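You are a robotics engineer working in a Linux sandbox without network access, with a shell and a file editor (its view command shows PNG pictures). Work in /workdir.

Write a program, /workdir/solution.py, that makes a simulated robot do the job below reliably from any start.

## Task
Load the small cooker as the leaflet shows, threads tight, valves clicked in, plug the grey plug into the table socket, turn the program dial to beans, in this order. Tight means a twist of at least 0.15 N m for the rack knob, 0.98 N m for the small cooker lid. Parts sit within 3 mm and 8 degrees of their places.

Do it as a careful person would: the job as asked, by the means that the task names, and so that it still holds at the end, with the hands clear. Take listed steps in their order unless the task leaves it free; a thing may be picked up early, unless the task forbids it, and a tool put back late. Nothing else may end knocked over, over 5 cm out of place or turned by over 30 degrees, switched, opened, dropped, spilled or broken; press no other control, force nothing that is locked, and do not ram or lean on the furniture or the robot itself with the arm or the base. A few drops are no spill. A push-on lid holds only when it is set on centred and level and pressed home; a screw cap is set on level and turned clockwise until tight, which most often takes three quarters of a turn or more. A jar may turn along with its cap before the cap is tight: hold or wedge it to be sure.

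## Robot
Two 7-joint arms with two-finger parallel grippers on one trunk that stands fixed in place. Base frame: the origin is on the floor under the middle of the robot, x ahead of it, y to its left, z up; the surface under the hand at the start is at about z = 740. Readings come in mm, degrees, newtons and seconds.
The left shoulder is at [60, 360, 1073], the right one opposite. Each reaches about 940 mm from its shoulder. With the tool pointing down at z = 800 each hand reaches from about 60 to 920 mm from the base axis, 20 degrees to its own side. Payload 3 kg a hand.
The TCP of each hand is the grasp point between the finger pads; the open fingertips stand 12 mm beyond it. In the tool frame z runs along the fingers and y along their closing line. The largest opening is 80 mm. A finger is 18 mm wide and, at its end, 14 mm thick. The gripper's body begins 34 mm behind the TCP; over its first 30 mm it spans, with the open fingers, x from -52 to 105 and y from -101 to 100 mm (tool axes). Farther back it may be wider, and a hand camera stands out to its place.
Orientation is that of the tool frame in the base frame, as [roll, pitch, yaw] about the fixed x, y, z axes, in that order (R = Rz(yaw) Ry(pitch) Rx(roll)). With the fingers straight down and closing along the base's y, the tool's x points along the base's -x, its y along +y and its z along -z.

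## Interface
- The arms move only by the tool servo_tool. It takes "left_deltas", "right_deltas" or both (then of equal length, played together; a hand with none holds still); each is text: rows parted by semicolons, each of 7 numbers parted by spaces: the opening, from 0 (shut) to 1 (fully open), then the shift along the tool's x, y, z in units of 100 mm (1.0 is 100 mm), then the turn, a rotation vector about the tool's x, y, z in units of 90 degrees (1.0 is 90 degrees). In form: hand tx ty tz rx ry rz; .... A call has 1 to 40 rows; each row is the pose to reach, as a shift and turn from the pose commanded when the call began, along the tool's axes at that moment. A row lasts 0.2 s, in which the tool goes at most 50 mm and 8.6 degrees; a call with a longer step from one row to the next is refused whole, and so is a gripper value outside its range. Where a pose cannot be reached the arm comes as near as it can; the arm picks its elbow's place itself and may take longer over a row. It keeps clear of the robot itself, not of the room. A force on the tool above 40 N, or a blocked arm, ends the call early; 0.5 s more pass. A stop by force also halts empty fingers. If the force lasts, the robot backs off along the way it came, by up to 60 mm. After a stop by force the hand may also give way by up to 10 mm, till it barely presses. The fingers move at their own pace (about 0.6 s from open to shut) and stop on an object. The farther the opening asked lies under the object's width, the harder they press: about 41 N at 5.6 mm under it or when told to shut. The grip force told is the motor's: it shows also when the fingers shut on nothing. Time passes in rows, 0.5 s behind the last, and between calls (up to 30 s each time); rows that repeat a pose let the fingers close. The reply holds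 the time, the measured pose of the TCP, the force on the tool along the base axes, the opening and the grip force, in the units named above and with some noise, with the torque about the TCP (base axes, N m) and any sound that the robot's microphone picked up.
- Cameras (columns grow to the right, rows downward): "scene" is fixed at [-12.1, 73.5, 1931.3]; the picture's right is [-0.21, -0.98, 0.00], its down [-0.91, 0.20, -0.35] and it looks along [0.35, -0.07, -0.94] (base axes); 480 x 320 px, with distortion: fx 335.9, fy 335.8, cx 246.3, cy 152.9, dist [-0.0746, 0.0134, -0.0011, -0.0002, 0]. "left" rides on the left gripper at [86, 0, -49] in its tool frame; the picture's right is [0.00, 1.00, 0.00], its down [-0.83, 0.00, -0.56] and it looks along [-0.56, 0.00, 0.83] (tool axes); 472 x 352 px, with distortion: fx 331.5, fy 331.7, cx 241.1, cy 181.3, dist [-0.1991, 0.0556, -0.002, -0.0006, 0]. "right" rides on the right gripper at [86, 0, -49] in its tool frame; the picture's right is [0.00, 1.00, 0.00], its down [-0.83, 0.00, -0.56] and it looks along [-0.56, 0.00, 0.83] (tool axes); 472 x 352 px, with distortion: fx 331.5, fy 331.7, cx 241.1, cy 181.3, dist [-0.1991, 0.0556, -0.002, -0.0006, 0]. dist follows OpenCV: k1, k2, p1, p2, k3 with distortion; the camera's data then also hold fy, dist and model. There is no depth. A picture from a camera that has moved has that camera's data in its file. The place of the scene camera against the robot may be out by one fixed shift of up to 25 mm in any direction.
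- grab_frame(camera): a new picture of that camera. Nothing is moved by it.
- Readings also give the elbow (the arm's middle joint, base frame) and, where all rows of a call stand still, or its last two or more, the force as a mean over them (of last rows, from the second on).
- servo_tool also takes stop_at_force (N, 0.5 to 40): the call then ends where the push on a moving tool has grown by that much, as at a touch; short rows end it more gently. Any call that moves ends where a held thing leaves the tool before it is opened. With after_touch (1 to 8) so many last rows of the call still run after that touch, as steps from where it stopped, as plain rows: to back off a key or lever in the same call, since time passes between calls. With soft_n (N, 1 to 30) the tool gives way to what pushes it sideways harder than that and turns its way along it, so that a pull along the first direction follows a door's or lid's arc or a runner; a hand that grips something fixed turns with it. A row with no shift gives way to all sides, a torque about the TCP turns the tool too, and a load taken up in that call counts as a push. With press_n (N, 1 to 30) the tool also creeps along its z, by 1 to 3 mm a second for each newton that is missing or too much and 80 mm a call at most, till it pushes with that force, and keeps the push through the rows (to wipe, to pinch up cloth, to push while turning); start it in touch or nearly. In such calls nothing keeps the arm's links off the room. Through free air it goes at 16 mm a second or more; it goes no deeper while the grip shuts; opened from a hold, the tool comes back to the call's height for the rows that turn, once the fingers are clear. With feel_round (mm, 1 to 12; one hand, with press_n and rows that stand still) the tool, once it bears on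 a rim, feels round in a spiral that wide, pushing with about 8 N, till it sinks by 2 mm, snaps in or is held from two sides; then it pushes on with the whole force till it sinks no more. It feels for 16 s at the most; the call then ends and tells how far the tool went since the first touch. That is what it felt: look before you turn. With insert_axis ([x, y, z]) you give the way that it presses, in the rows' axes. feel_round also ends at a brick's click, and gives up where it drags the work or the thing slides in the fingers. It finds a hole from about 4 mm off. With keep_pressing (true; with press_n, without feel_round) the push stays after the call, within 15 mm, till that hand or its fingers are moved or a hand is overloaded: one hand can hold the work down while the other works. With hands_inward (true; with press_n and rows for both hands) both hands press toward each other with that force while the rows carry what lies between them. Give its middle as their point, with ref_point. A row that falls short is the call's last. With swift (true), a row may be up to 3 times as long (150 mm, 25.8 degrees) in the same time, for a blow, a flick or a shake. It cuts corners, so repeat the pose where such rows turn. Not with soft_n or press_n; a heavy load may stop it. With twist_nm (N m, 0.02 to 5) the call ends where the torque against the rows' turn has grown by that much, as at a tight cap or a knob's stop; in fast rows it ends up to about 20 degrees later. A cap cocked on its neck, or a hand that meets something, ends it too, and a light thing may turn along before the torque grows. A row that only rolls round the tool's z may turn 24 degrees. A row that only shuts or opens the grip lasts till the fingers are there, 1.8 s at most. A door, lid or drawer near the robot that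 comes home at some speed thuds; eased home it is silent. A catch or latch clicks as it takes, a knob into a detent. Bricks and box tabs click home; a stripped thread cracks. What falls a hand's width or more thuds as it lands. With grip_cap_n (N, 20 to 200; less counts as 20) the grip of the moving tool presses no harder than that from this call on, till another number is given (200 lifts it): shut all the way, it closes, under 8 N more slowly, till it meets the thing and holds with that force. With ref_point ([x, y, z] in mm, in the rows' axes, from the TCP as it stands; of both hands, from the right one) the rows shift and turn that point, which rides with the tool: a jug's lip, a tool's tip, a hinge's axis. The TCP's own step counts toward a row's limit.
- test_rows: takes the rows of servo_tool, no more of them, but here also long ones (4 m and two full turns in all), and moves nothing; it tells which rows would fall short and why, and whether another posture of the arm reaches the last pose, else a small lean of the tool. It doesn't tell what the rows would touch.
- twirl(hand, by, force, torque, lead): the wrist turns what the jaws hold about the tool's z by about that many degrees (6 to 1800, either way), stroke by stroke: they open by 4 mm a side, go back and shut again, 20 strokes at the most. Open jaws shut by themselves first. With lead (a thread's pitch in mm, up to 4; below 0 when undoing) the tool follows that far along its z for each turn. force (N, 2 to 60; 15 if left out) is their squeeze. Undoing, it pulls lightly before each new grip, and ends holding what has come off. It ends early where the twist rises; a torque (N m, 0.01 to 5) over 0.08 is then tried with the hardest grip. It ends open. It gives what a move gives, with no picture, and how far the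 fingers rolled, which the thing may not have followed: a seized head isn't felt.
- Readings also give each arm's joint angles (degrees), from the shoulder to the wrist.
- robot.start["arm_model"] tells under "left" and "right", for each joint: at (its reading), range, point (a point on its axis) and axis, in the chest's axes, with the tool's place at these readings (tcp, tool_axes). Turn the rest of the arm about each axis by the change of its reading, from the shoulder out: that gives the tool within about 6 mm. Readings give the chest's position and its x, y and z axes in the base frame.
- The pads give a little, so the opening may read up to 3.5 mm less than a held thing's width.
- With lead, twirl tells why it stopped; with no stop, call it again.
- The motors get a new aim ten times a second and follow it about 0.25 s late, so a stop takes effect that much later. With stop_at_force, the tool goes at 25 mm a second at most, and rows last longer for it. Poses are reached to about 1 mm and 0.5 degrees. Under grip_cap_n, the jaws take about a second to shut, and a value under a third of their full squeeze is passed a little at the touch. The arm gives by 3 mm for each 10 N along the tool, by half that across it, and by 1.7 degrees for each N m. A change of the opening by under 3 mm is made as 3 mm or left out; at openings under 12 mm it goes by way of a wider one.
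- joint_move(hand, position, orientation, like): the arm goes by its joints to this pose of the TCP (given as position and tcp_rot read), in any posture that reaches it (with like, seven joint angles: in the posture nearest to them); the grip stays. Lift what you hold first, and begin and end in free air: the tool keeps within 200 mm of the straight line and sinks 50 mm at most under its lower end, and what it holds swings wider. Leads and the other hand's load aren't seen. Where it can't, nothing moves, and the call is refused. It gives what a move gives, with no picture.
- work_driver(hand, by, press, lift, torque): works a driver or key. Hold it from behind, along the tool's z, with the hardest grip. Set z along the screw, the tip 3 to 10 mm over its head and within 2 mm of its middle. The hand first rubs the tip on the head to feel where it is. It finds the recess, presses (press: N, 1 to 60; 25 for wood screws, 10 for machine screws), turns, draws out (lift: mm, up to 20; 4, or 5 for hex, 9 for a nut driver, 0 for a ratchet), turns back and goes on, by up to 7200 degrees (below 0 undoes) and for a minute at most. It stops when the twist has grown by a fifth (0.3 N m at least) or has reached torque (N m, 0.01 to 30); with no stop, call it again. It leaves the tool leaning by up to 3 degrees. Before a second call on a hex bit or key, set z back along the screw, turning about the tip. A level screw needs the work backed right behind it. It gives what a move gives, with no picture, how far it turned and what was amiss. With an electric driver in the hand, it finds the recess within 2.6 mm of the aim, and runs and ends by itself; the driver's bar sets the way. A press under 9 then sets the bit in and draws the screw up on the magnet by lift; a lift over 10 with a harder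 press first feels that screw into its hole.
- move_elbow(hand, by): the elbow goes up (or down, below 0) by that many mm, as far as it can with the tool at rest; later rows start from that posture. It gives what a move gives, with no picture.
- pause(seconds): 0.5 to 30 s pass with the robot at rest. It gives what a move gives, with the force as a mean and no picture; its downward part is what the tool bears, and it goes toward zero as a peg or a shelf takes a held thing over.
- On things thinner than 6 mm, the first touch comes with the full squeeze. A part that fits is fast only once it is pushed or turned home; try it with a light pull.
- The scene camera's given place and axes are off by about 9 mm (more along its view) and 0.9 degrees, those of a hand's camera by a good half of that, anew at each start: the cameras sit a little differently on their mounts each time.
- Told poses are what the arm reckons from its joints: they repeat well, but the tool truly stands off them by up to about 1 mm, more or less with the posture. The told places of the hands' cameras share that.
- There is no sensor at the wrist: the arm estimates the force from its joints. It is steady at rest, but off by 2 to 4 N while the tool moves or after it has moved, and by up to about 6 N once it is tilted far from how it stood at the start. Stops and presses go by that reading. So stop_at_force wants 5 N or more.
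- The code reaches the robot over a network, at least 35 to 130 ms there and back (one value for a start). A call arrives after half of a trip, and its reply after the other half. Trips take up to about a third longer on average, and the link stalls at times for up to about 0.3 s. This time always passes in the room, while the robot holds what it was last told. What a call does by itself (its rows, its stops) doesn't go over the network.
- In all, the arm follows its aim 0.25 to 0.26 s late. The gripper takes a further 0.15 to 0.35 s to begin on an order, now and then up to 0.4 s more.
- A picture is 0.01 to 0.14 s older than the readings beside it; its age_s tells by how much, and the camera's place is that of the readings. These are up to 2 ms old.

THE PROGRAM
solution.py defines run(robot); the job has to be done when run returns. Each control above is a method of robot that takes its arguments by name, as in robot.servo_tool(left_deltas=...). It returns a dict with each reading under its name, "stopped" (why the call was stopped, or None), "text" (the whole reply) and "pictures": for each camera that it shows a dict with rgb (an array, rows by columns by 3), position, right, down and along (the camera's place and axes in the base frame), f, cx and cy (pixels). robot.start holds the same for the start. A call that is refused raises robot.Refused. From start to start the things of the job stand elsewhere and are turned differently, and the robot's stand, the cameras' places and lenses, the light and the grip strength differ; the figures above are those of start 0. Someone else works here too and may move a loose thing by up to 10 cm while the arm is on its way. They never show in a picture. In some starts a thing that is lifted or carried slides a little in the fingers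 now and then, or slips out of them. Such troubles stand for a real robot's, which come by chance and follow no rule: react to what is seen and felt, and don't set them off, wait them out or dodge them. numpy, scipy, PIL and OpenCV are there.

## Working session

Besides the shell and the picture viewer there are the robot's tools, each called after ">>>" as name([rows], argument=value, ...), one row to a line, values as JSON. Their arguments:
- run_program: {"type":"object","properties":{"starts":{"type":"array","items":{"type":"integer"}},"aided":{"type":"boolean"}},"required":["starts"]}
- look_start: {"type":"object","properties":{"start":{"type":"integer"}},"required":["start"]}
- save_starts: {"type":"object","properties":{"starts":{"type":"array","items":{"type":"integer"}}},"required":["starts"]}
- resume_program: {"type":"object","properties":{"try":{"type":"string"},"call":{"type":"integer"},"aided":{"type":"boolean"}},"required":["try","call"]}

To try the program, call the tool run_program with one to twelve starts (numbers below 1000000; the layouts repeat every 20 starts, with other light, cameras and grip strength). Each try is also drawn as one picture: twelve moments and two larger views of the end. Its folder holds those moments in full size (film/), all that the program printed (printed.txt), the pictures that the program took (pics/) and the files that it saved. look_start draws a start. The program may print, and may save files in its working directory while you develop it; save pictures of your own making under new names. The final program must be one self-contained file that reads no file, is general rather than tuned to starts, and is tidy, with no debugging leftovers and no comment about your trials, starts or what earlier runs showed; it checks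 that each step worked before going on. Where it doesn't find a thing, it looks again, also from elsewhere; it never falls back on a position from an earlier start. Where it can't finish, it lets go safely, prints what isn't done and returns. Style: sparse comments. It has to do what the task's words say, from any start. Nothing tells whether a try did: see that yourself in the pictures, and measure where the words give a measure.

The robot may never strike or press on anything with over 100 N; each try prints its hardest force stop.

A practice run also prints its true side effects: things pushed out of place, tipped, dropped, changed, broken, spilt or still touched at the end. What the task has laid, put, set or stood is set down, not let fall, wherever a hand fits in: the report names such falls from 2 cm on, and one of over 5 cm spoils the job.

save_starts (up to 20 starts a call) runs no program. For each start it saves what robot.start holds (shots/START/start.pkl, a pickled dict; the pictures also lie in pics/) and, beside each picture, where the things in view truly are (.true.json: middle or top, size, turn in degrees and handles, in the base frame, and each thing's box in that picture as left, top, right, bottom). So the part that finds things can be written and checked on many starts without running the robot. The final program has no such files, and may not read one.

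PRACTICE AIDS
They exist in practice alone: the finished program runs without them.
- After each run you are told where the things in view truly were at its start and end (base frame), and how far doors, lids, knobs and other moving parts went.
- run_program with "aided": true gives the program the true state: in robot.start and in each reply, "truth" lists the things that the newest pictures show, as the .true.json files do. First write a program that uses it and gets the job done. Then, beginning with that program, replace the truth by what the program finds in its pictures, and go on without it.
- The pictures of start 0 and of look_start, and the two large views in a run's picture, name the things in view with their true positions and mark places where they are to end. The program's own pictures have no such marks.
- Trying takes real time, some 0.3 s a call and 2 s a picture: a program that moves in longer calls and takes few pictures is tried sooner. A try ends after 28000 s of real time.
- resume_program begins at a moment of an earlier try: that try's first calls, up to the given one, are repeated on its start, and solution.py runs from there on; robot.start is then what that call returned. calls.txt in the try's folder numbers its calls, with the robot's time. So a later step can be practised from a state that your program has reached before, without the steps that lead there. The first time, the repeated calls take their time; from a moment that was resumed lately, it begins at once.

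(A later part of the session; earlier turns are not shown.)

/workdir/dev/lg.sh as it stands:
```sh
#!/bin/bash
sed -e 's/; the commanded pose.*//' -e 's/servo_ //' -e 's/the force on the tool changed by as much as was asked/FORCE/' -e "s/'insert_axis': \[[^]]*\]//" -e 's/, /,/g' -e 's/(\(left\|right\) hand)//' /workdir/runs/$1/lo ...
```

```bash
cd /workdir && dev/lg.sh 014_start2 250 | awk '/STEP steam/,0' | grep -v '^   look\|nominal\|settled\|moved   \|HELD'
```

```text
STEP steam valve real 828 cpu 55
PLAN steam valve right 8.2 [ 325.5 -224.6  758. ] [ 646.1 -110.4  995.9] 30
#166 t443 r  p[359.4,-212.9,818.7] r[-179.6,-29.9,-160.8] F[-1.2,-1.2,0.5] M[0.41,-0.41,0.18] gap 47.9 q[18,11,7,147,2,52,4] 
   REFIT steam valve True rate 0.80 share 1.00 moved [-1.2  0.   0. ] at [ 324.4 -224.6  740. ] err [-0.6 -0.6  0. ] yaw 4.4/-107 tilt 0.0/0
#168 t444 r  p[338.9,-218.6,786.7] r[179.8,-29.8,-160.1] F[0.5,0.0,1.3] M[0.23,-0.22,0.27] gap 47.9 q[18,14,7,150,2,45,4] 
#169 t446 r {'stop_at_force': 9} p[324.7,-225.2,757.7] r[179.7,-30.3,-160.6] F[-0.5,1.1,0.6] M[0.13,-0.12,0.2] gap 47.9 q[18,19,7,152,1,40,4] 
#170 t448 r {'grip_cap_n': 200} p[324.7,-225.2,757.7] r[179.7,-30.3,-160.6] F[-0.5,0.9,0.4] M[0.13,-0.11,0.2] gap 26.3 q[18,19,7,152,1,40,4] 
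#171 t450 r  p[324.2,-224.9,817.7] r[179.8,-30.3,-160.6] F[-1.0,-0.3,-0.2] M[0.09,-0.3,0.08] gap 26.3 q[18,7,8,154,3,49,4] 
#173 t454 r  p[645.6,-108.5,1035.5] r[-179.9,-29.8,-165.9] F[0.5,-0.4,1.1] M[0.28,-0.13,0.27] gap 26.3 q[18,41,7,61,0,107,10] 
#174 t455 r  p[645.8,-109.8,1034.7] r[-179.9,-29.8,-166.4] F[0.2,-0.9,0.3] M[0.2,-0.15,0.15] gap 26.3 q[18,41,7,61,0,107,10] 
#176 t456 r  p[646.1,-111.2,1009.2] r[-179.8,-30.7,-166.5] F[-0.1,-1.1,-0.4] M[0.24,-0.11,0.01] gap 26.3 q[17,42,7,63,0,105,10] 
#177 t458 r {'stop_at_force': 6} p[645.7,-109.7,1000.9] r[-179.8,-30.7,-166.5] F[-0.8,-0.4,1.4] M[0.23,-0.36,0.21] gap 26.3 q[18,42,7,64,0,104,10] stopped in row 7 : FORCE
#178 t463 r {'press_n': 10,'feel_round': 3} p[645.4,-110.1,995.7] r[179.8,-30.1,-166.4] F[-0.4,0.2,1.6] M[0.25,-0.31,0.15] gap 26.3 q[17,42,7,66,1,102,10] the right tool went since the first touch: [-0.2,-0.1,-4.7] | stopped in row 5 : it sank and be
#179 t465 r {'press_n': 22} p[645.7,-110.1,990.9] r[179.8,-30.0,-166.4] F[-4.2,-1.5,21.4] M[0.07,-0.08,0.24] gap 26.3 q[17,42,7,66,1,102,10] heard: snap
#180 t467 r  p[645.7,-110.1,991.0] r[179.8,-30.1,-166.4] F[-0.5,0.7,1.0] M[0.13,-0.27,0.2] gap 39.3 q[17,42,7,66,1,102,10] 
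#181 t468 r  p[645.2,-110.5,1051.1] r[179.8,-30.1,-166.4] F[-0.1,0.8,-0.4] M[0.11,-0.27,0.08] gap 39.3 q[17,41,7,59,1,110,10] 
   REFIT steam valve True rate 0.55 share 1.00 moved [-1.1 -0.   0.4] at [ 645.  -110.5  974.2] err [-1.  -0.5  0.2] yaw -91.2/-112 tilt 0.0/0
STEP float valve real 900 cpu 59
PLAN float valve right 17.3 [ 405.  -244.9  755.8] [652.6 -41.  997.9] 35
#184 t472 r  p[519.9,-110.0,1189.0] r[179.8,-30.1,-166.5] F[1.2,-0.4,0.3] M[0.15,-0.08,0.12] gap 32.3 q[18,14,9,80,5,115,15] 
#185 t475 joint_ r  p[379.7,-223.2,1190.1] r[-179.9,-35.3,-32.3] F[2.0,-0.6,-0.3] M[0.38,0.21,0.19] gap 32.3 q[69,-52,-20,147,-51,85,-86] 
#187 t478 r  p[369.4,-223.1,813.1] r[179.9,-34.7,-32.6] F[1.6,-0.9,-0.3] M[0.46,0.11,0.32] gap 32.3 q[69,6,-40,161,-97,27,-24] 
#188 t479 r  p[371.5,-223.8,813.3] r[179.9,-34.6,-32.6] F[1.1,0.2,-0.5] M[0.33,0.12,0.11] gap 32.3 q[69,6,-40,161,-97,26,-24] 
   REFIT float valve True rate 0.80 share 1.00 moved [ 0.2 -1.2  0. ] at [ 423.8 -257.9  746.5] err [ 0.8 -1.2 -0.5] yaw 146.2/145 tilt 90.0/91
#190 t480 r  p[390.3,-234.6,782.5] r[180.0,-35.4,-33.5] F[1.8,0.6,1.3] M[0.28,0.21,0.06] gap 32.3 q[66,17,-39,155,-105,21,-13] 
#191 t482 r {'stop_at_force': 9} p[405.8,-245.4,755.6] r[-179.6,-35.0,-34.2] F[1.2,0.6,0.7] M[0.18,0.18,0.17] gap 32.3 q[62,26,-37,150,-114,18,-3] 
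#192 t484 r {'grip_cap_n': 200} p[405.8,-245.4,755.6] r[-179.6,-35.0,-34.2] F[1.4,0.6,0.6] M[0.17,0.2,0.16] gap 12.5 q[62,26,-37,150,-114,18,-3] 
#193 t486 r  p[405.6,-246.2,815.0] r[-179.7,-35.0,-34.2] F[1.0,-0.6,-1.4] M[0.27,0.03,0.29] gap 12.5 q[66,9,-44,158,-101,23,-25] 
#195 t492 r  p[652.0,-39.7,1033.8] r[179.9,55.0,-46.2] F[0.2,-1.1,-0.4] M[0.02,-0.08,-0.25] gap 12.5 q[41,50,-44,67,73,114,-131] 
#196 t493 r  p[653.2,-41.1,1035.8] r[179.9,55.0,-46.2] F[1.4,-1.8,-1.8] M[0.11,0.15,-0.36] gap 12.5 q[40,50,-44,67,73,115,-131] 
#198 t494 r  p[652.1,-40.4,1009.1] r[179.9,55.0,-46.2] F[1.2,-1.5,0.9] M[-0.06,-0.2,-0.27] gap 12.5 q[42,52,-45,69,74,114,-133] 
#199 t496 r {'stop_at_force': 6} p[652.1,-40.4,997.6] r[-179.9,55.2,-46.1] F[0.8,-1.2,6.5] M[0.06,0.15,-0.24] gap 12.5 q[41,52,-45,69,74,113,-134] 
#200 t498 r  p[652.1,-40.3,997.6] r[179.9,55.0,-46.3] F[1.7,-1.7,-0.3] M[0.03,0.1,-0.24] gap 25.5 q[41,52,-45,69,74,113,-134] 
#201 t500 r  p[652.3,-41.4,1064.3] r[179.9,55.0,-46.3] F[2.0,-1.3,-1.2] M[0.05,0.09,-0.19] gap 25.5 q[40,48,-44,65,72,116,-129] 
   REFIT float valve True rate 0.31 share 0.60 moved [ 1.3 -2.   0.5] at [647.5 -36.3 972.4] err [ 1.5 -2.3 -3.6] yaw -92.0/-46 tilt 0.0/1
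#204 t503 r  p[642.2,-40.3,1038.5] r[179.9,-0.1,-46.4] F[2.6,0.5,0.5] M[0.1,0.23,0.1] gap 0.0 q[81,44,-71,91,43,76,-129] 
#205 t504 r  p[643.1,-41.6,1018.5] r[179.9,-0.1,-46.4] F[1.7,0.5,-0.1] M[0.12,-0.03,0.18] gap 0.0 q[81,45,-69,92,44,74,-130] 
#206 t506 r {'stop_at_force': 6} p[643.1,-40.9,1012.6] r[179.9,-0.1,-46.4] F[1.2,0.4,0.9] M[0.14,-0.07,0.17] gap 0.0 q[81,46,-70,93,44,74,-130] stopped in row 6 : FORCE
#207 t507 r {'press_n': 22} p[643.0,-41.2,1007.3] r[-179.7,0.0,-46.4] F[-4.6,-2.3,21.2] M[0.32,-0.01,0.23] gap 0.0 q[81,46,-69,93,45,72,-130] heard: snap
#208 t509 r  p[643.0,-41.5,1067.0] r[-179.9,0.0,-46.4] F[3.0,0.7,-1.1] M[0.06,0.15,0.31] gap 0.0 q[81,43,-72,89,41,79,-128] 
   REFIT float valve True rate 0.74 share 0.67 moved [ 1.  -1.1  1.2] at [647.2 -35.4 973.1] err [ 1.2 -1.4  1.1] yaw -90.6/-46 tilt 0.0/0
STEP drip cup real 971 cpu 61
PLAN drip cup right 11.8 [421.5  44.2 781.5] [ 652.6 -192.7  895.5] 40
#211 t512 r  p[519.9,-42.2,1190.1] r[-179.9,0.0,-46.4] F[1.8,-0.1,0.0] M[0.31,0.15,0.06] gap 58.0 q[117,31,-100,100,30,86,-121] 
#212 t516 joint_ r  p[382.3,66.0,1190.6] r[179.9,-40.0,-28.8] F[1.7,0.0,-0.4] M[0.27,0.01,0.18] gap 58.0 q[59,-5,7,112,-40,80,-76] 
#213 test r (row 21: joint 2,7 at its end (1 is at the shoulder); short by 10.0 mm and 64.0 degrees; another posture of the arm reaches the last pose)
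#214 test r (row 21: joint 2,7 at its end (1 is at the shoulder); short by 10.0 mm and 64.0 degrees; another posture of the arm reaches the last pose)
#215 test r (row 21: joint 2,7 at its end (1 is at the shoulder); short by 10.0 mm and 64.0 degrees; another posture of the arm reaches the last pose)
#216 test r (row 21: joint 2,7 at its end (1 is at the shoulder); short by 10.0 mm and 64.0 degrees; another posture of the arm reaches the last pose)
#217 t518 joint_ r  p[500.5,-87.5,1190.1] r[-179.9,-40.2,-28.9] F[0.7,-0.3,-0.9] M[0.04,0.07,0.14] gap 58.0 q[28,-16,13,126,-39,61,-93] 
#218 test r (row 22: joint 2,7 at its end (1 is at the shoulder); short by 10.0 mm and 64.0 degrees; another posture of the arm reaches the last pose)
#219 test r (row 22: joint 2,7 at its end (1 is at the shoulder); short by 10.0 mm and 64.0 degrees; another posture of the arm reaches the last pose)
#220 test r (row 23: joint 2,7 at its end (1 is at the shoulder); short by 10.0 mm and 64.0 degrees; another posture of the arm reaches the last pose)
#221 test r (row 23: joint 2,7 at its end (1 is at the shoulder); short by 10.0 mm and 64.0 degrees; another posture of the arm reaches the last pose)
#222 t520 joint_ r  p[500.0,-87.1,1189.8] r[179.9,-0.2,-28.8] F[-0.5,-1.2,0.3] M[0.31,-0.17,0.16] gap 58.0 q[29,-8,2,110,0,78,-120] 
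#223 test r (row 22: joint 2,7 at its end (1 is at the shoulder); short by 8.0 mm and 60.0 degrees; another posture of the arm reaches the last pose)
#224 test r (row 22: joint 2,7 at its end (1 is at the shoulder); short by 8.0 mm and 60.0 degrees; another posture of the arm reaches the last pose)
#225 test r (row 23: joint 2,7 at its end (1 is at the shoulder); short by 8.0 mm and 60.0 degrees; another posture of the arm reaches the last pose)
#226 test r (row 23: joint 2,7 at its end (1 is at the shoulder); short by 8.0 mm and 60.0 degrees; another posture of the arm reaches the last pose)
#227 test r (row 22: joint 2,7 at its end (1 is at the shoulder); short by 8.0 mm and 60.0 degrees; another posture of the arm reaches the last pose)
#228 test r (row 22: joint 2,7 at its end (1 is at the shoulder); short by 8.0 mm and 60.0 degrees; another posture of the arm reaches the last pose)
#229 test r (row 23: joint 2,7 at its end (1 is at the shoulder); short by 8.0 mm and 60.0 degrees; another posture of the arm reaches the last pose)
#230 test r (row 23: joint 2,7 at its end (1 is at the shoulder); short by 8.0 mm and 60.0 degrees; another posture of the arm reaches the last pose)
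TAKE FAILED
PLAN drip cup right 18.7 [421.5  44.2 780. ] [ 652.6 -192.7  894. ] 30
#231 t528 joint_ r  p[390.5,61.0,1189.7] r[-179.9,30.2,151.0] F[3.1,-1.0,-0.2] M[0.29,0.31,0.14] gap 58.0 q[98,-7,-34,111,-35,80,101] 
#233 t531 r  p[390.4,61.8,841.3] r[179.8,29.9,150.9] F[3.1,-0.2,0.4] M[0.23,0.37,0.05] gap 58.0 q[95,27,-38,130,-28,31,114] 
   REFIT drip cup True rate 0.80 share 1.00 moved [-2.1  1.3  0. ] at [419.3  45.5 740. ] err [-1.7  0.5  0. ] yaw 61.0/62 tilt 0.0/0
#235 t532 r  p[404.8,53.4,807.3] r[-180.0,29.8,151.5] F[2.6,-0.7,-0.1] M[0.33,0.34,0.23] gap 58.0 q[97,34,-41,130,-20,24,108] 
#236 t534 r {'stop_at_force': 9} p[419.5,45.7,779.8] r[-180.0,29.7,151.0] F[-0.1,0.6,-0.5] M[0.35,0.1,0.34] gap 58.0 q[98,41,-42,129,-11,20,102] 
#237 t536 r {'grip_cap_n': 25} p[419.8,45.8,779.9] r[-179.6,30.1,151.2] F[0.9,0.9,-0.3] M[0.15,-0.11,0.29] gap 39.8 q[98,41,-42,128,-11,21,102] 
#238 t538 r  p[419.9,45.7,839.7] r[-179.6,30.1,151.2] F[1.1,-0.5,-2.2] M[0.24,0.07,0.24] gap 39.8 q[103,33,-48,130,-14,27,101] 
#240 t546 r  p[651.4,-194.5,947.0] r[-179.9,30.4,-62.7] F[1.1,0.3,-0.5] M[0.13,0.01,-0.08] gap 39.7 q[126,-82,-91,101,-53,78,-74] 
#241 t546 r  p[652.6,-192.2,946.9] r[180.0,29.7,-61.6] F[1.2,0.1,-1.1] M[0.04,0.05,0.02] gap 39.7 q[126,-81,-91,100,-53,79,-75] 
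#243 t548 r  p[652.7,-192.9,922.4] r[-179.8,30.1,-62.0] F[1.9,-1.5,-1.1] M[0.18,0.11,0.07] gap 39.7 q[126,-83,-93,101,-54,77,-76] 
#244 t552 r {'stop_at_force': 6} p[652.9,-192.9,895.1] r[-179.8,30.1,-62.0] F[1.5,-0.5,-0.2] M[0.09,0.12,0.02] gap 39.7 q[126,-82,-96,101,-54,74,-77] stopped in row 17 : FORCE
#245 t553 r  p[652.9,-192.9,895.1] r[-179.8,30.1,-62.0] F[1.9,-0.6,-0.8] M[0.03,0.23,0.04] gap 53.7 q[126,-82,-96,101,-54,74,-77] 
#246 t555 r  p[668.9,-223.9,955.4] r[-179.8,30.1,-62.0] F[1.7,-0.4,0.3] M[0.07,0.11,0.03] gap 53.7 q[125,-79,-92,97,-50,80,-79] 
   REFIT drip cup True rate 0.83 share 0.74 moved [ 0.5  0.7 -0.3] at [ 653.2 -192.1  853.7] err [ 0.2 -1.1 -1.3] yaw 27.4/-153 tilt 0.0/0
STEP spoon real 1096 cpu 65
PLAN spoon right 6.0 [ 542.4 -587.9  756. ] [522.5  52.3 929.6] 28
#249 t558 r  p[519.9,-224.0,1189.8] r[-179.7,30.0,-61.9] F[2.2,-0.5,-0.4] M[0.01,0.16,0.05] gap 35.8 q[108,-70,-64,112,-33,92,-65] 
#250 t563 joint_ r  p[486.3,-582.1,1190.3] r[-179.9,27.8,174.0] F[2.5,1.6,-0.6] M[0.2,0.27,0.01] gap 35.8 q[-38,-28,7,138,20,47,-36] 
#252 t565 r  p[487.4,-580.9,861.7] r[179.9,28.2,173.5] F[1.6,1.0,-1.4] M[0.11,0.26,0.03] gap 35.8 q[-18,12,-2,142,99,7,-111] 
   REFIT spoon True rate 0.85 share 0.95 moved [0.9 1.  0. ] at [ 647.7 -598.3  746.7] err [ 1.2  1.2 -0.3] yaw 173.6/174 tilt 90.0/90
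#254 t567 r  p[528.2,-584.6,783.8] r[179.9,28.1,173.5] F[2.3,-0.7,-1.7] M[0.42,0.19,0.04] gap 35.8 q[-17,29,-3,128,118,8,-129] 
#255 t569 r {'stop_at_force': 9} p[543.6,-587.0,756.2] r[179.9,28.1,173.5] F[0.8,0.5,-0.2] M[0.12,0.09,0.03] gap 35.8 q[-15,34,-4,123,121,9,-131] 
#256 t570 r {'grip_cap_n': 200} p[543.7,-587.0,756.1] r[-179.9,27.6,173.6] F[2.0,0.4,-0.5] M[0.2,0.23,0.29] gap 17.2 q[-15,34,-4,123,120,9,-130] 
#257 t572 r  p[543.1,-587.1,816.4] r[-179.9,27.6,173.6] F[2.4,1.1,-0.7] M[0.08,0.17,0.13] gap 17.2 q[-21,25,3,129,103,4,-114] 
#259 t580 r  p[519.3,52.0,1006.9] r[-179.5,-62.0,-62.2] F[0.7,0.0,-0.9] M[0.26,0.13,0.1] gap 17.2 q[34,38,32,87,-65,107,-42] 
#260 t581 r  p[522.0,53.1,1007.4] r[-179.5,-62.0,-62.3] F[0.8,-1.2,-0.9] M[0.22,0.13,0.26] gap 17.2 q[34,38,32,86,-65,108,-43] 
#262 t582 r  p[523.2,52.1,983.1] r[179.3,-62.4,-61.6] F[0.3,-0.5,-0.9] M[0.34,0.06,0.33] gap 17.2 q[33,41,33,86,-66,108,-41] 
#263 t585 r {'stop_at_force': 6} p[523.1,51.8,929.3] r[179.4,-62.4,-61.7] F[0.8,0.5,-0.4] M[0.26,-0.07,0.08] gap 17.2 q[34,46,31,86,-67,105,-37] stopped in row 13 : FORCE
#264 t587 r  p[523.1,51.7,929.3] r[179.4,-62.4,-61.7] F[0.8,0.6,-0.6] M[0.22,-0.07,0.06] gap 31.2 q[34,46,31,86,-67,105,-37] 
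#265 t588 r  p[473.8,145.7,984.4] r[179.3,-62.4,-61.7] F[1.0,-0.2,-0.7] M[0.23,0.11,0.13] gap 31.2 q[48,53,30,64,-66,118,-44] 
   REFIT spoon True rate 0.72 share 0.76 moved [-0.5 -0.6  0.3] at [526.4  43.5 824.9] err [-0.6  0.5 -0.1] yaw 117.9/28 tilt 0.0/0
STEP plug real 1152 cpu 66
#268 t595 r  p[721.3,-527.1,906.4] r[179.8,14.0,-150.4] F[0.8,1.5,-0.4] M[0.06,0.08,0.09] gap 80.0 q[-29,31,15,105,5,36,-50] 
#271 t598 r  p[704.3,-449.3,892.0] r[-180.0,24.2,149.6] F[1.8,0.8,-0.6] M[0.24,0.04,0.09] gap 80.0 q[14,27,-22,121,-4,12,30] 
   REFIT socket True rate 0.63 share 1.00 moved [-0.9  0.7  0. ] at [ 779.5 -493.   740. ] err [-1.  1.  0.] yaw -0.3/0 tilt 0.0/90
PLAN plug right 6.7 [ 678.6 -493.4  758. ] [ 760.5 -492.9  792.8] 35
#274 t604 r  p[638.6,-495.8,815.0] r[179.6,-35.0,3.4] F[1.5,0.3,-1.1] M[-0.02,0.04,0.24] gap 48.0 q[7,32,-16,119,116,13,60] 
   REFIT plug True rate 0.76 share 1.00 moved [ 1.2 -1.4  0. ] at [ 695.7 -494.   740. ] err [3.2 0.  0. ] yaw -0.1/0 tilt 0.0/90
#276 t605 r  p[661.8,-493.7,784.4] r[-179.7,-35.2,-0.6] F[2.6,0.6,0.0] M[0.17,0.26,0.27] gap 48.0 q[8,39,-16,112,121,12,61] 
#277 t607 r {'stop_at_force': 9} p[679.3,-494.1,757.9] r[-179.8,-34.7,0.0] F[1.8,-0.6,-0.6] M[0.22,0.24,0.11] gap 48.0 q[7,45,-15,107,120,12,63] 
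#278 t609 r {'grip_cap_n': 200} p[679.3,-494.1,757.9] r[-179.8,-34.7,0.0] F[1.9,-0.8,-1.0] M[0.21,0.21,0.13] gap 26.5 q[7,45,-15,107,120,12,63] 
#279 t611 r  p[679.7,-494.0,817.9] r[-179.9,-34.7,0.0] F[1.3,-0.7,-1.6] M[0.28,0.12,0.04] gap 26.5 q[6,36,-13,112,107,10,73] 
#281 t612 r  p[709.2,-492.2,792.4] r[179.6,-34.9,-0.1] F[2.0,0.1,-1.2] M[0.06,0.21,0.18] gap 26.5 q[6,43,-13,105,107,9,76] 
#283 t613 r  p[734.2,-493.0,793.2] r[-179.9,-34.8,-0.4] F[0.4,1.1,-0.2] M[-0.05,0.13,0.05] gap 26.5 q[5,45,-12,101,98,9,85] 
#284 t616 r {'stop_at_force': 7} p[755.3,-493.0,792.8] r[-179.7,-35.1,-0.4] F[5.9,-0.2,-3.3] M[-0.01,0.06,0.09] gap 26.5 q[6,48,-12,98,92,9,91] stopped in row 13 : FORCE
#285 t619 r {'press_n': 28} p[764.3,-493.4,792.9] r[-179.6,-34.5,-0.3] F[-28.5,4.5,1.1] M[0.05,0.14,0.24] gap 26.5 q[6,49,-13,96,87,10,97] heard: snap
#286 t621 r  p[764.3,-493.4,792.9] r[-179.7,-34.5,-0.2] F[0.7,0.5,-1.1] M[0.1,-0.02,0.04] gap 44.5 q[6,49,-13,96,88,10,96] 
#287 t622 r  p[733.2,-492.9,850.6] r[-179.5,-34.9,-0.3] F[2.2,0.0,-0.4] M[0.23,0.33,0.07] gap 44.5 q[7,38,-14,107,86,10,96] 
   REFIT plug True rate 0.76 share 0.84 moved [ 4.1 -0.9  0.1] at [ 780.6 -493.9  774.9] err [ 3.1  0.1 -0.1] yaw -0.0/0 tilt 0.0/90
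STEP dial real 1205 cpu 67
#290 t628 r  p[399.7,-598.4,1150.5] r[-179.8,0.0,145.0] F[1.1,0.8,0.0] M[0.06,-0.03,0.15] gap 44.5 q[4,-32,-32,133,-17,75,15] 
#291 t629 r  p[400.4,-599.5,1150.4] r[-179.8,0.0,145.0] F[1.6,0.3,0.5] M[0.22,0.04,0.09] gap 44.5 q[4,-31,-33,132,-17,75,15] 
#292 test l (row 26: joint 5,6 at its end (1 is at the shoulder); short by 2.0 mm and 23.0 degrees; another posture of the arm reaches the last pose)
#293 test l (row 25: joint 5,6 at its end (1 is at the shoulder); short by 3.0 mm and 26.0 degrees; another posture of the arm reaches the last pose)
#294 test l (row 25: joint 7 at its end (1 is at the shoulder); short by 6.0 mm and 76.0 degrees; another posture of the arm reaches the last pose)
#296 t631 l  p[400.0,599.4,1189.9] r[179.9,-0.3,-145.4] F[-2.7,0.1,0.9] M[0.02,-0.29,-0.07] gap 54.6 q[-31,-26,-3,127,-2,79,1] 
#297 t635 joint_ l  p[401.6,-74.2,1190.0] r[179.1,-75.2,0.9] F[-3.3,0.3,2.9] M[0.07,0.32,-0.01] gap 54.6 q[85,-13,-16,132,-90,66,-64] 
#299 t638 l  p[399.6,-72.3,826.9] r[-179.2,-75.1,-0.7] F[-4.1,-0.4,2.3] M[0.21,0.14,0.02] gap 54.6 q[83,33,-15,130,-102,62,-17] 
#300 t639 l  p[402.1,-74.3,827.0] r[-179.7,-74.5,-0.7] F[-3.8,0.8,2.5] M[0.06,0.11,-0.14] gap 54.6 q[83,33,-15,129,-102,61,-17] 
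   DIAL -120.8 rate 0.73 0.0
#302 t641 l  p[425.3,-74.7,827.2] r[113.6,-56.1,62.5] F[-2.7,2.4,2.0] M[-0.11,0.09,-0.1] gap 54.6 q[81,33,-17,130,-115,61,19] 
#303 t643 l {'stop_at_force': 8} p[451.3,-73.6,826.6] r[112.9,-55.8,62.6] F[-3.8,-0.1,2.3] M[-0.02,0.1,0.01] gap 54.6 q[79,35,-18,128,-118,59,20] 
#304 t646 l {'grip_cap_n': 20} p[451.5,-73.8,826.5] r[113.0,-55.8,62.6] F[-3.3,0.8,2.4] M[0.02,0.21,0.0] gap 36.1 q[79,35,-18,128,-118,59,20] 
#305 t649 l  p[451.5,-73.8,826.7] r[-104.5,-42.8,-69.4] F[-4.4,4.8,3.0] M[-0.25,0.16,-0.45] gap 36.0 q[83,40,-18,120,-92,65,-67] 
#306 t651 l  p[451.7,-74.3,827.5] r[-104.5,-42.8,-69.4] F[-2.4,2.1,2.8] M[-0.19,0.25,-0.44] gap 56.0 q[83,40,-18,120,-92,65,-68] 
#307 t652 l  p[425.7,-74.3,826.8] r[-104.5,-43.4,-69.4] F[-1.6,1.4,1.4] M[0.03,0.04,-0.26] gap 56.0 q[85,39,-17,122,-90,67,-66] 
#308 t654 l  p[401.2,-74.0,827.3] r[-179.1,-74.9,-0.6] F[-1.9,0.7,1.9] M[0.06,0.04,0.1] gap 56.0 q[85,33,-17,129,-101,61,-17] 
   DIAL -43.9 rate 0.68 75.4
#310 t657 l  p[425.7,-74.3,826.8] r[105.0,-43.9,68.8] F[-4.0,1.5,2.6] M[0.15,0.16,0.13] gap 36.0 q[82,34,-18,131,-119,63,36] 
#311 t659 l {'stop_at_force': 8} p[451.3,-75.0,826.6] r[104.5,-44.3,69.1] F[-2.9,1.6,1.8] M[-0.02,0.14,0.03] gap 36.1 q[80,35,-18,129,-121,61,36] 
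#312 t661 l {'grip_cap_n': 20} p[450.7,-73.9,826.4] r[104.9,-44.3,69.1] F[-5.8,2.6,2.2] M[0.1,0.08,0.21] gap 12.0 q[80,35,-18,129,-121,61,35] 
#313 t666 l  p[450.7,-73.5,826.4] r[-104.6,-43.0,-69.3] F[-7.6,6.3,3.0] M[-0.06,0.26,-0.2] gap 12.0 q[84,40,-19,120,-92,65,-67] 
#314 t668 l  p[450.7,-73.5,826.5] r[-104.5,-43.0,-69.3] F[-2.6,1.7,3.3] M[-0.05,0.19,-0.2] gap 32.0 q[84,40,-19,120,-92,65,-67] 
#315 t669 l  p[427.1,-75.7,828.8] r[-104.6,-43.0,-69.3] F[-3.0,1.1,3.1] M[0.07,0.13,-0.23] gap 32.0 q[85,39,-18,121,-90,67,-67] 
#316 t671 l  p[401.8,-73.4,826.6] r[178.8,-75.2,0.8] F[-2.4,0.7,2.2] M[0.12,0.01,-0.09] gap 32.0 q[85,33,-17,129,-102,61,-16] 
   DIAL 45.6 rate 0.68 165.0
#318 t674 l  p[425.3,-74.4,827.0] r[105.2,-43.8,68.9] F[-3.9,-0.7,1.9] M[0.1,0.09,0.02] gap 55.0 q[82,34,-17,131,-119,63,36] 
#319 t676 l {'stop_at_force': 8} p[452.1,-74.6,826.9] r[104.6,-43.8,69.0] F[-4.8,1.0,2.9] M[0.05,0.12,0.19] gap 55.0 q[79,35,-18,129,-122,61,36] 
#320 t678 l {'grip_cap_n': 20} p[452.0,-74.2,826.6] r[104.7,-43.8,69.0] F[-4.2,0.6,2.7] M[0.09,0.04,0.27] gap 36.0 q[79,35,-18,129,-122,61,36] 
#321 t680 l  p[451.8,-73.8,827.0] r[-167.6,-74.7,-11.9] F[-2.1,5.9,2.3] M[-0.44,0.06,-0.22] gap 36.5 q[82,36,-20,125,-104,57,-21] 
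#322 t683 l  p[451.8,-73.8,827.0] r[-167.8,-74.7,-11.8] F[-1.9,1.1,2.3] M[0.04,0.06,-0.18] gap 56.5 q[82,36,-20,125,-104,57,-21] 
#323 t684 l  p[425.3,-74.7,827.2] r[-161.8,-74.3,-17.7] F[-1.8,1.6,2.2] M[0.07,0.17,-0.15] gap 56.5 q[84,35,-19,127,-102,59,-23] 
#324 t685 l  p[400.9,-74.3,826.8] r[179.0,-74.8,0.8] F[-2.8,0.5,3.2] M[0.19,0.26,0.03] gap 56.5 q[85,33,-17,129,-102,61,-16] 
   DIAL 90.9 rate 0.77 210.0
#327 t688 l  p[400.3,-74.9,1100.4] r[179.2,-74.8,0.7] F[-3.7,1.0,2.6] M[0.1,0.17,-0.2] gap 56.5 q[84,-6,-16,136,-94,64,-52] 
#329 t689 r  p[400.2,-599.6,1150.4] r[-179.8,0.0,145.0] F[0.2,0.4,0.3] M[0.1,0.01,0.17] gap 44.5 q[4,-31,-33,133,-17,75,15] 
END real 1371 cpu 68
```

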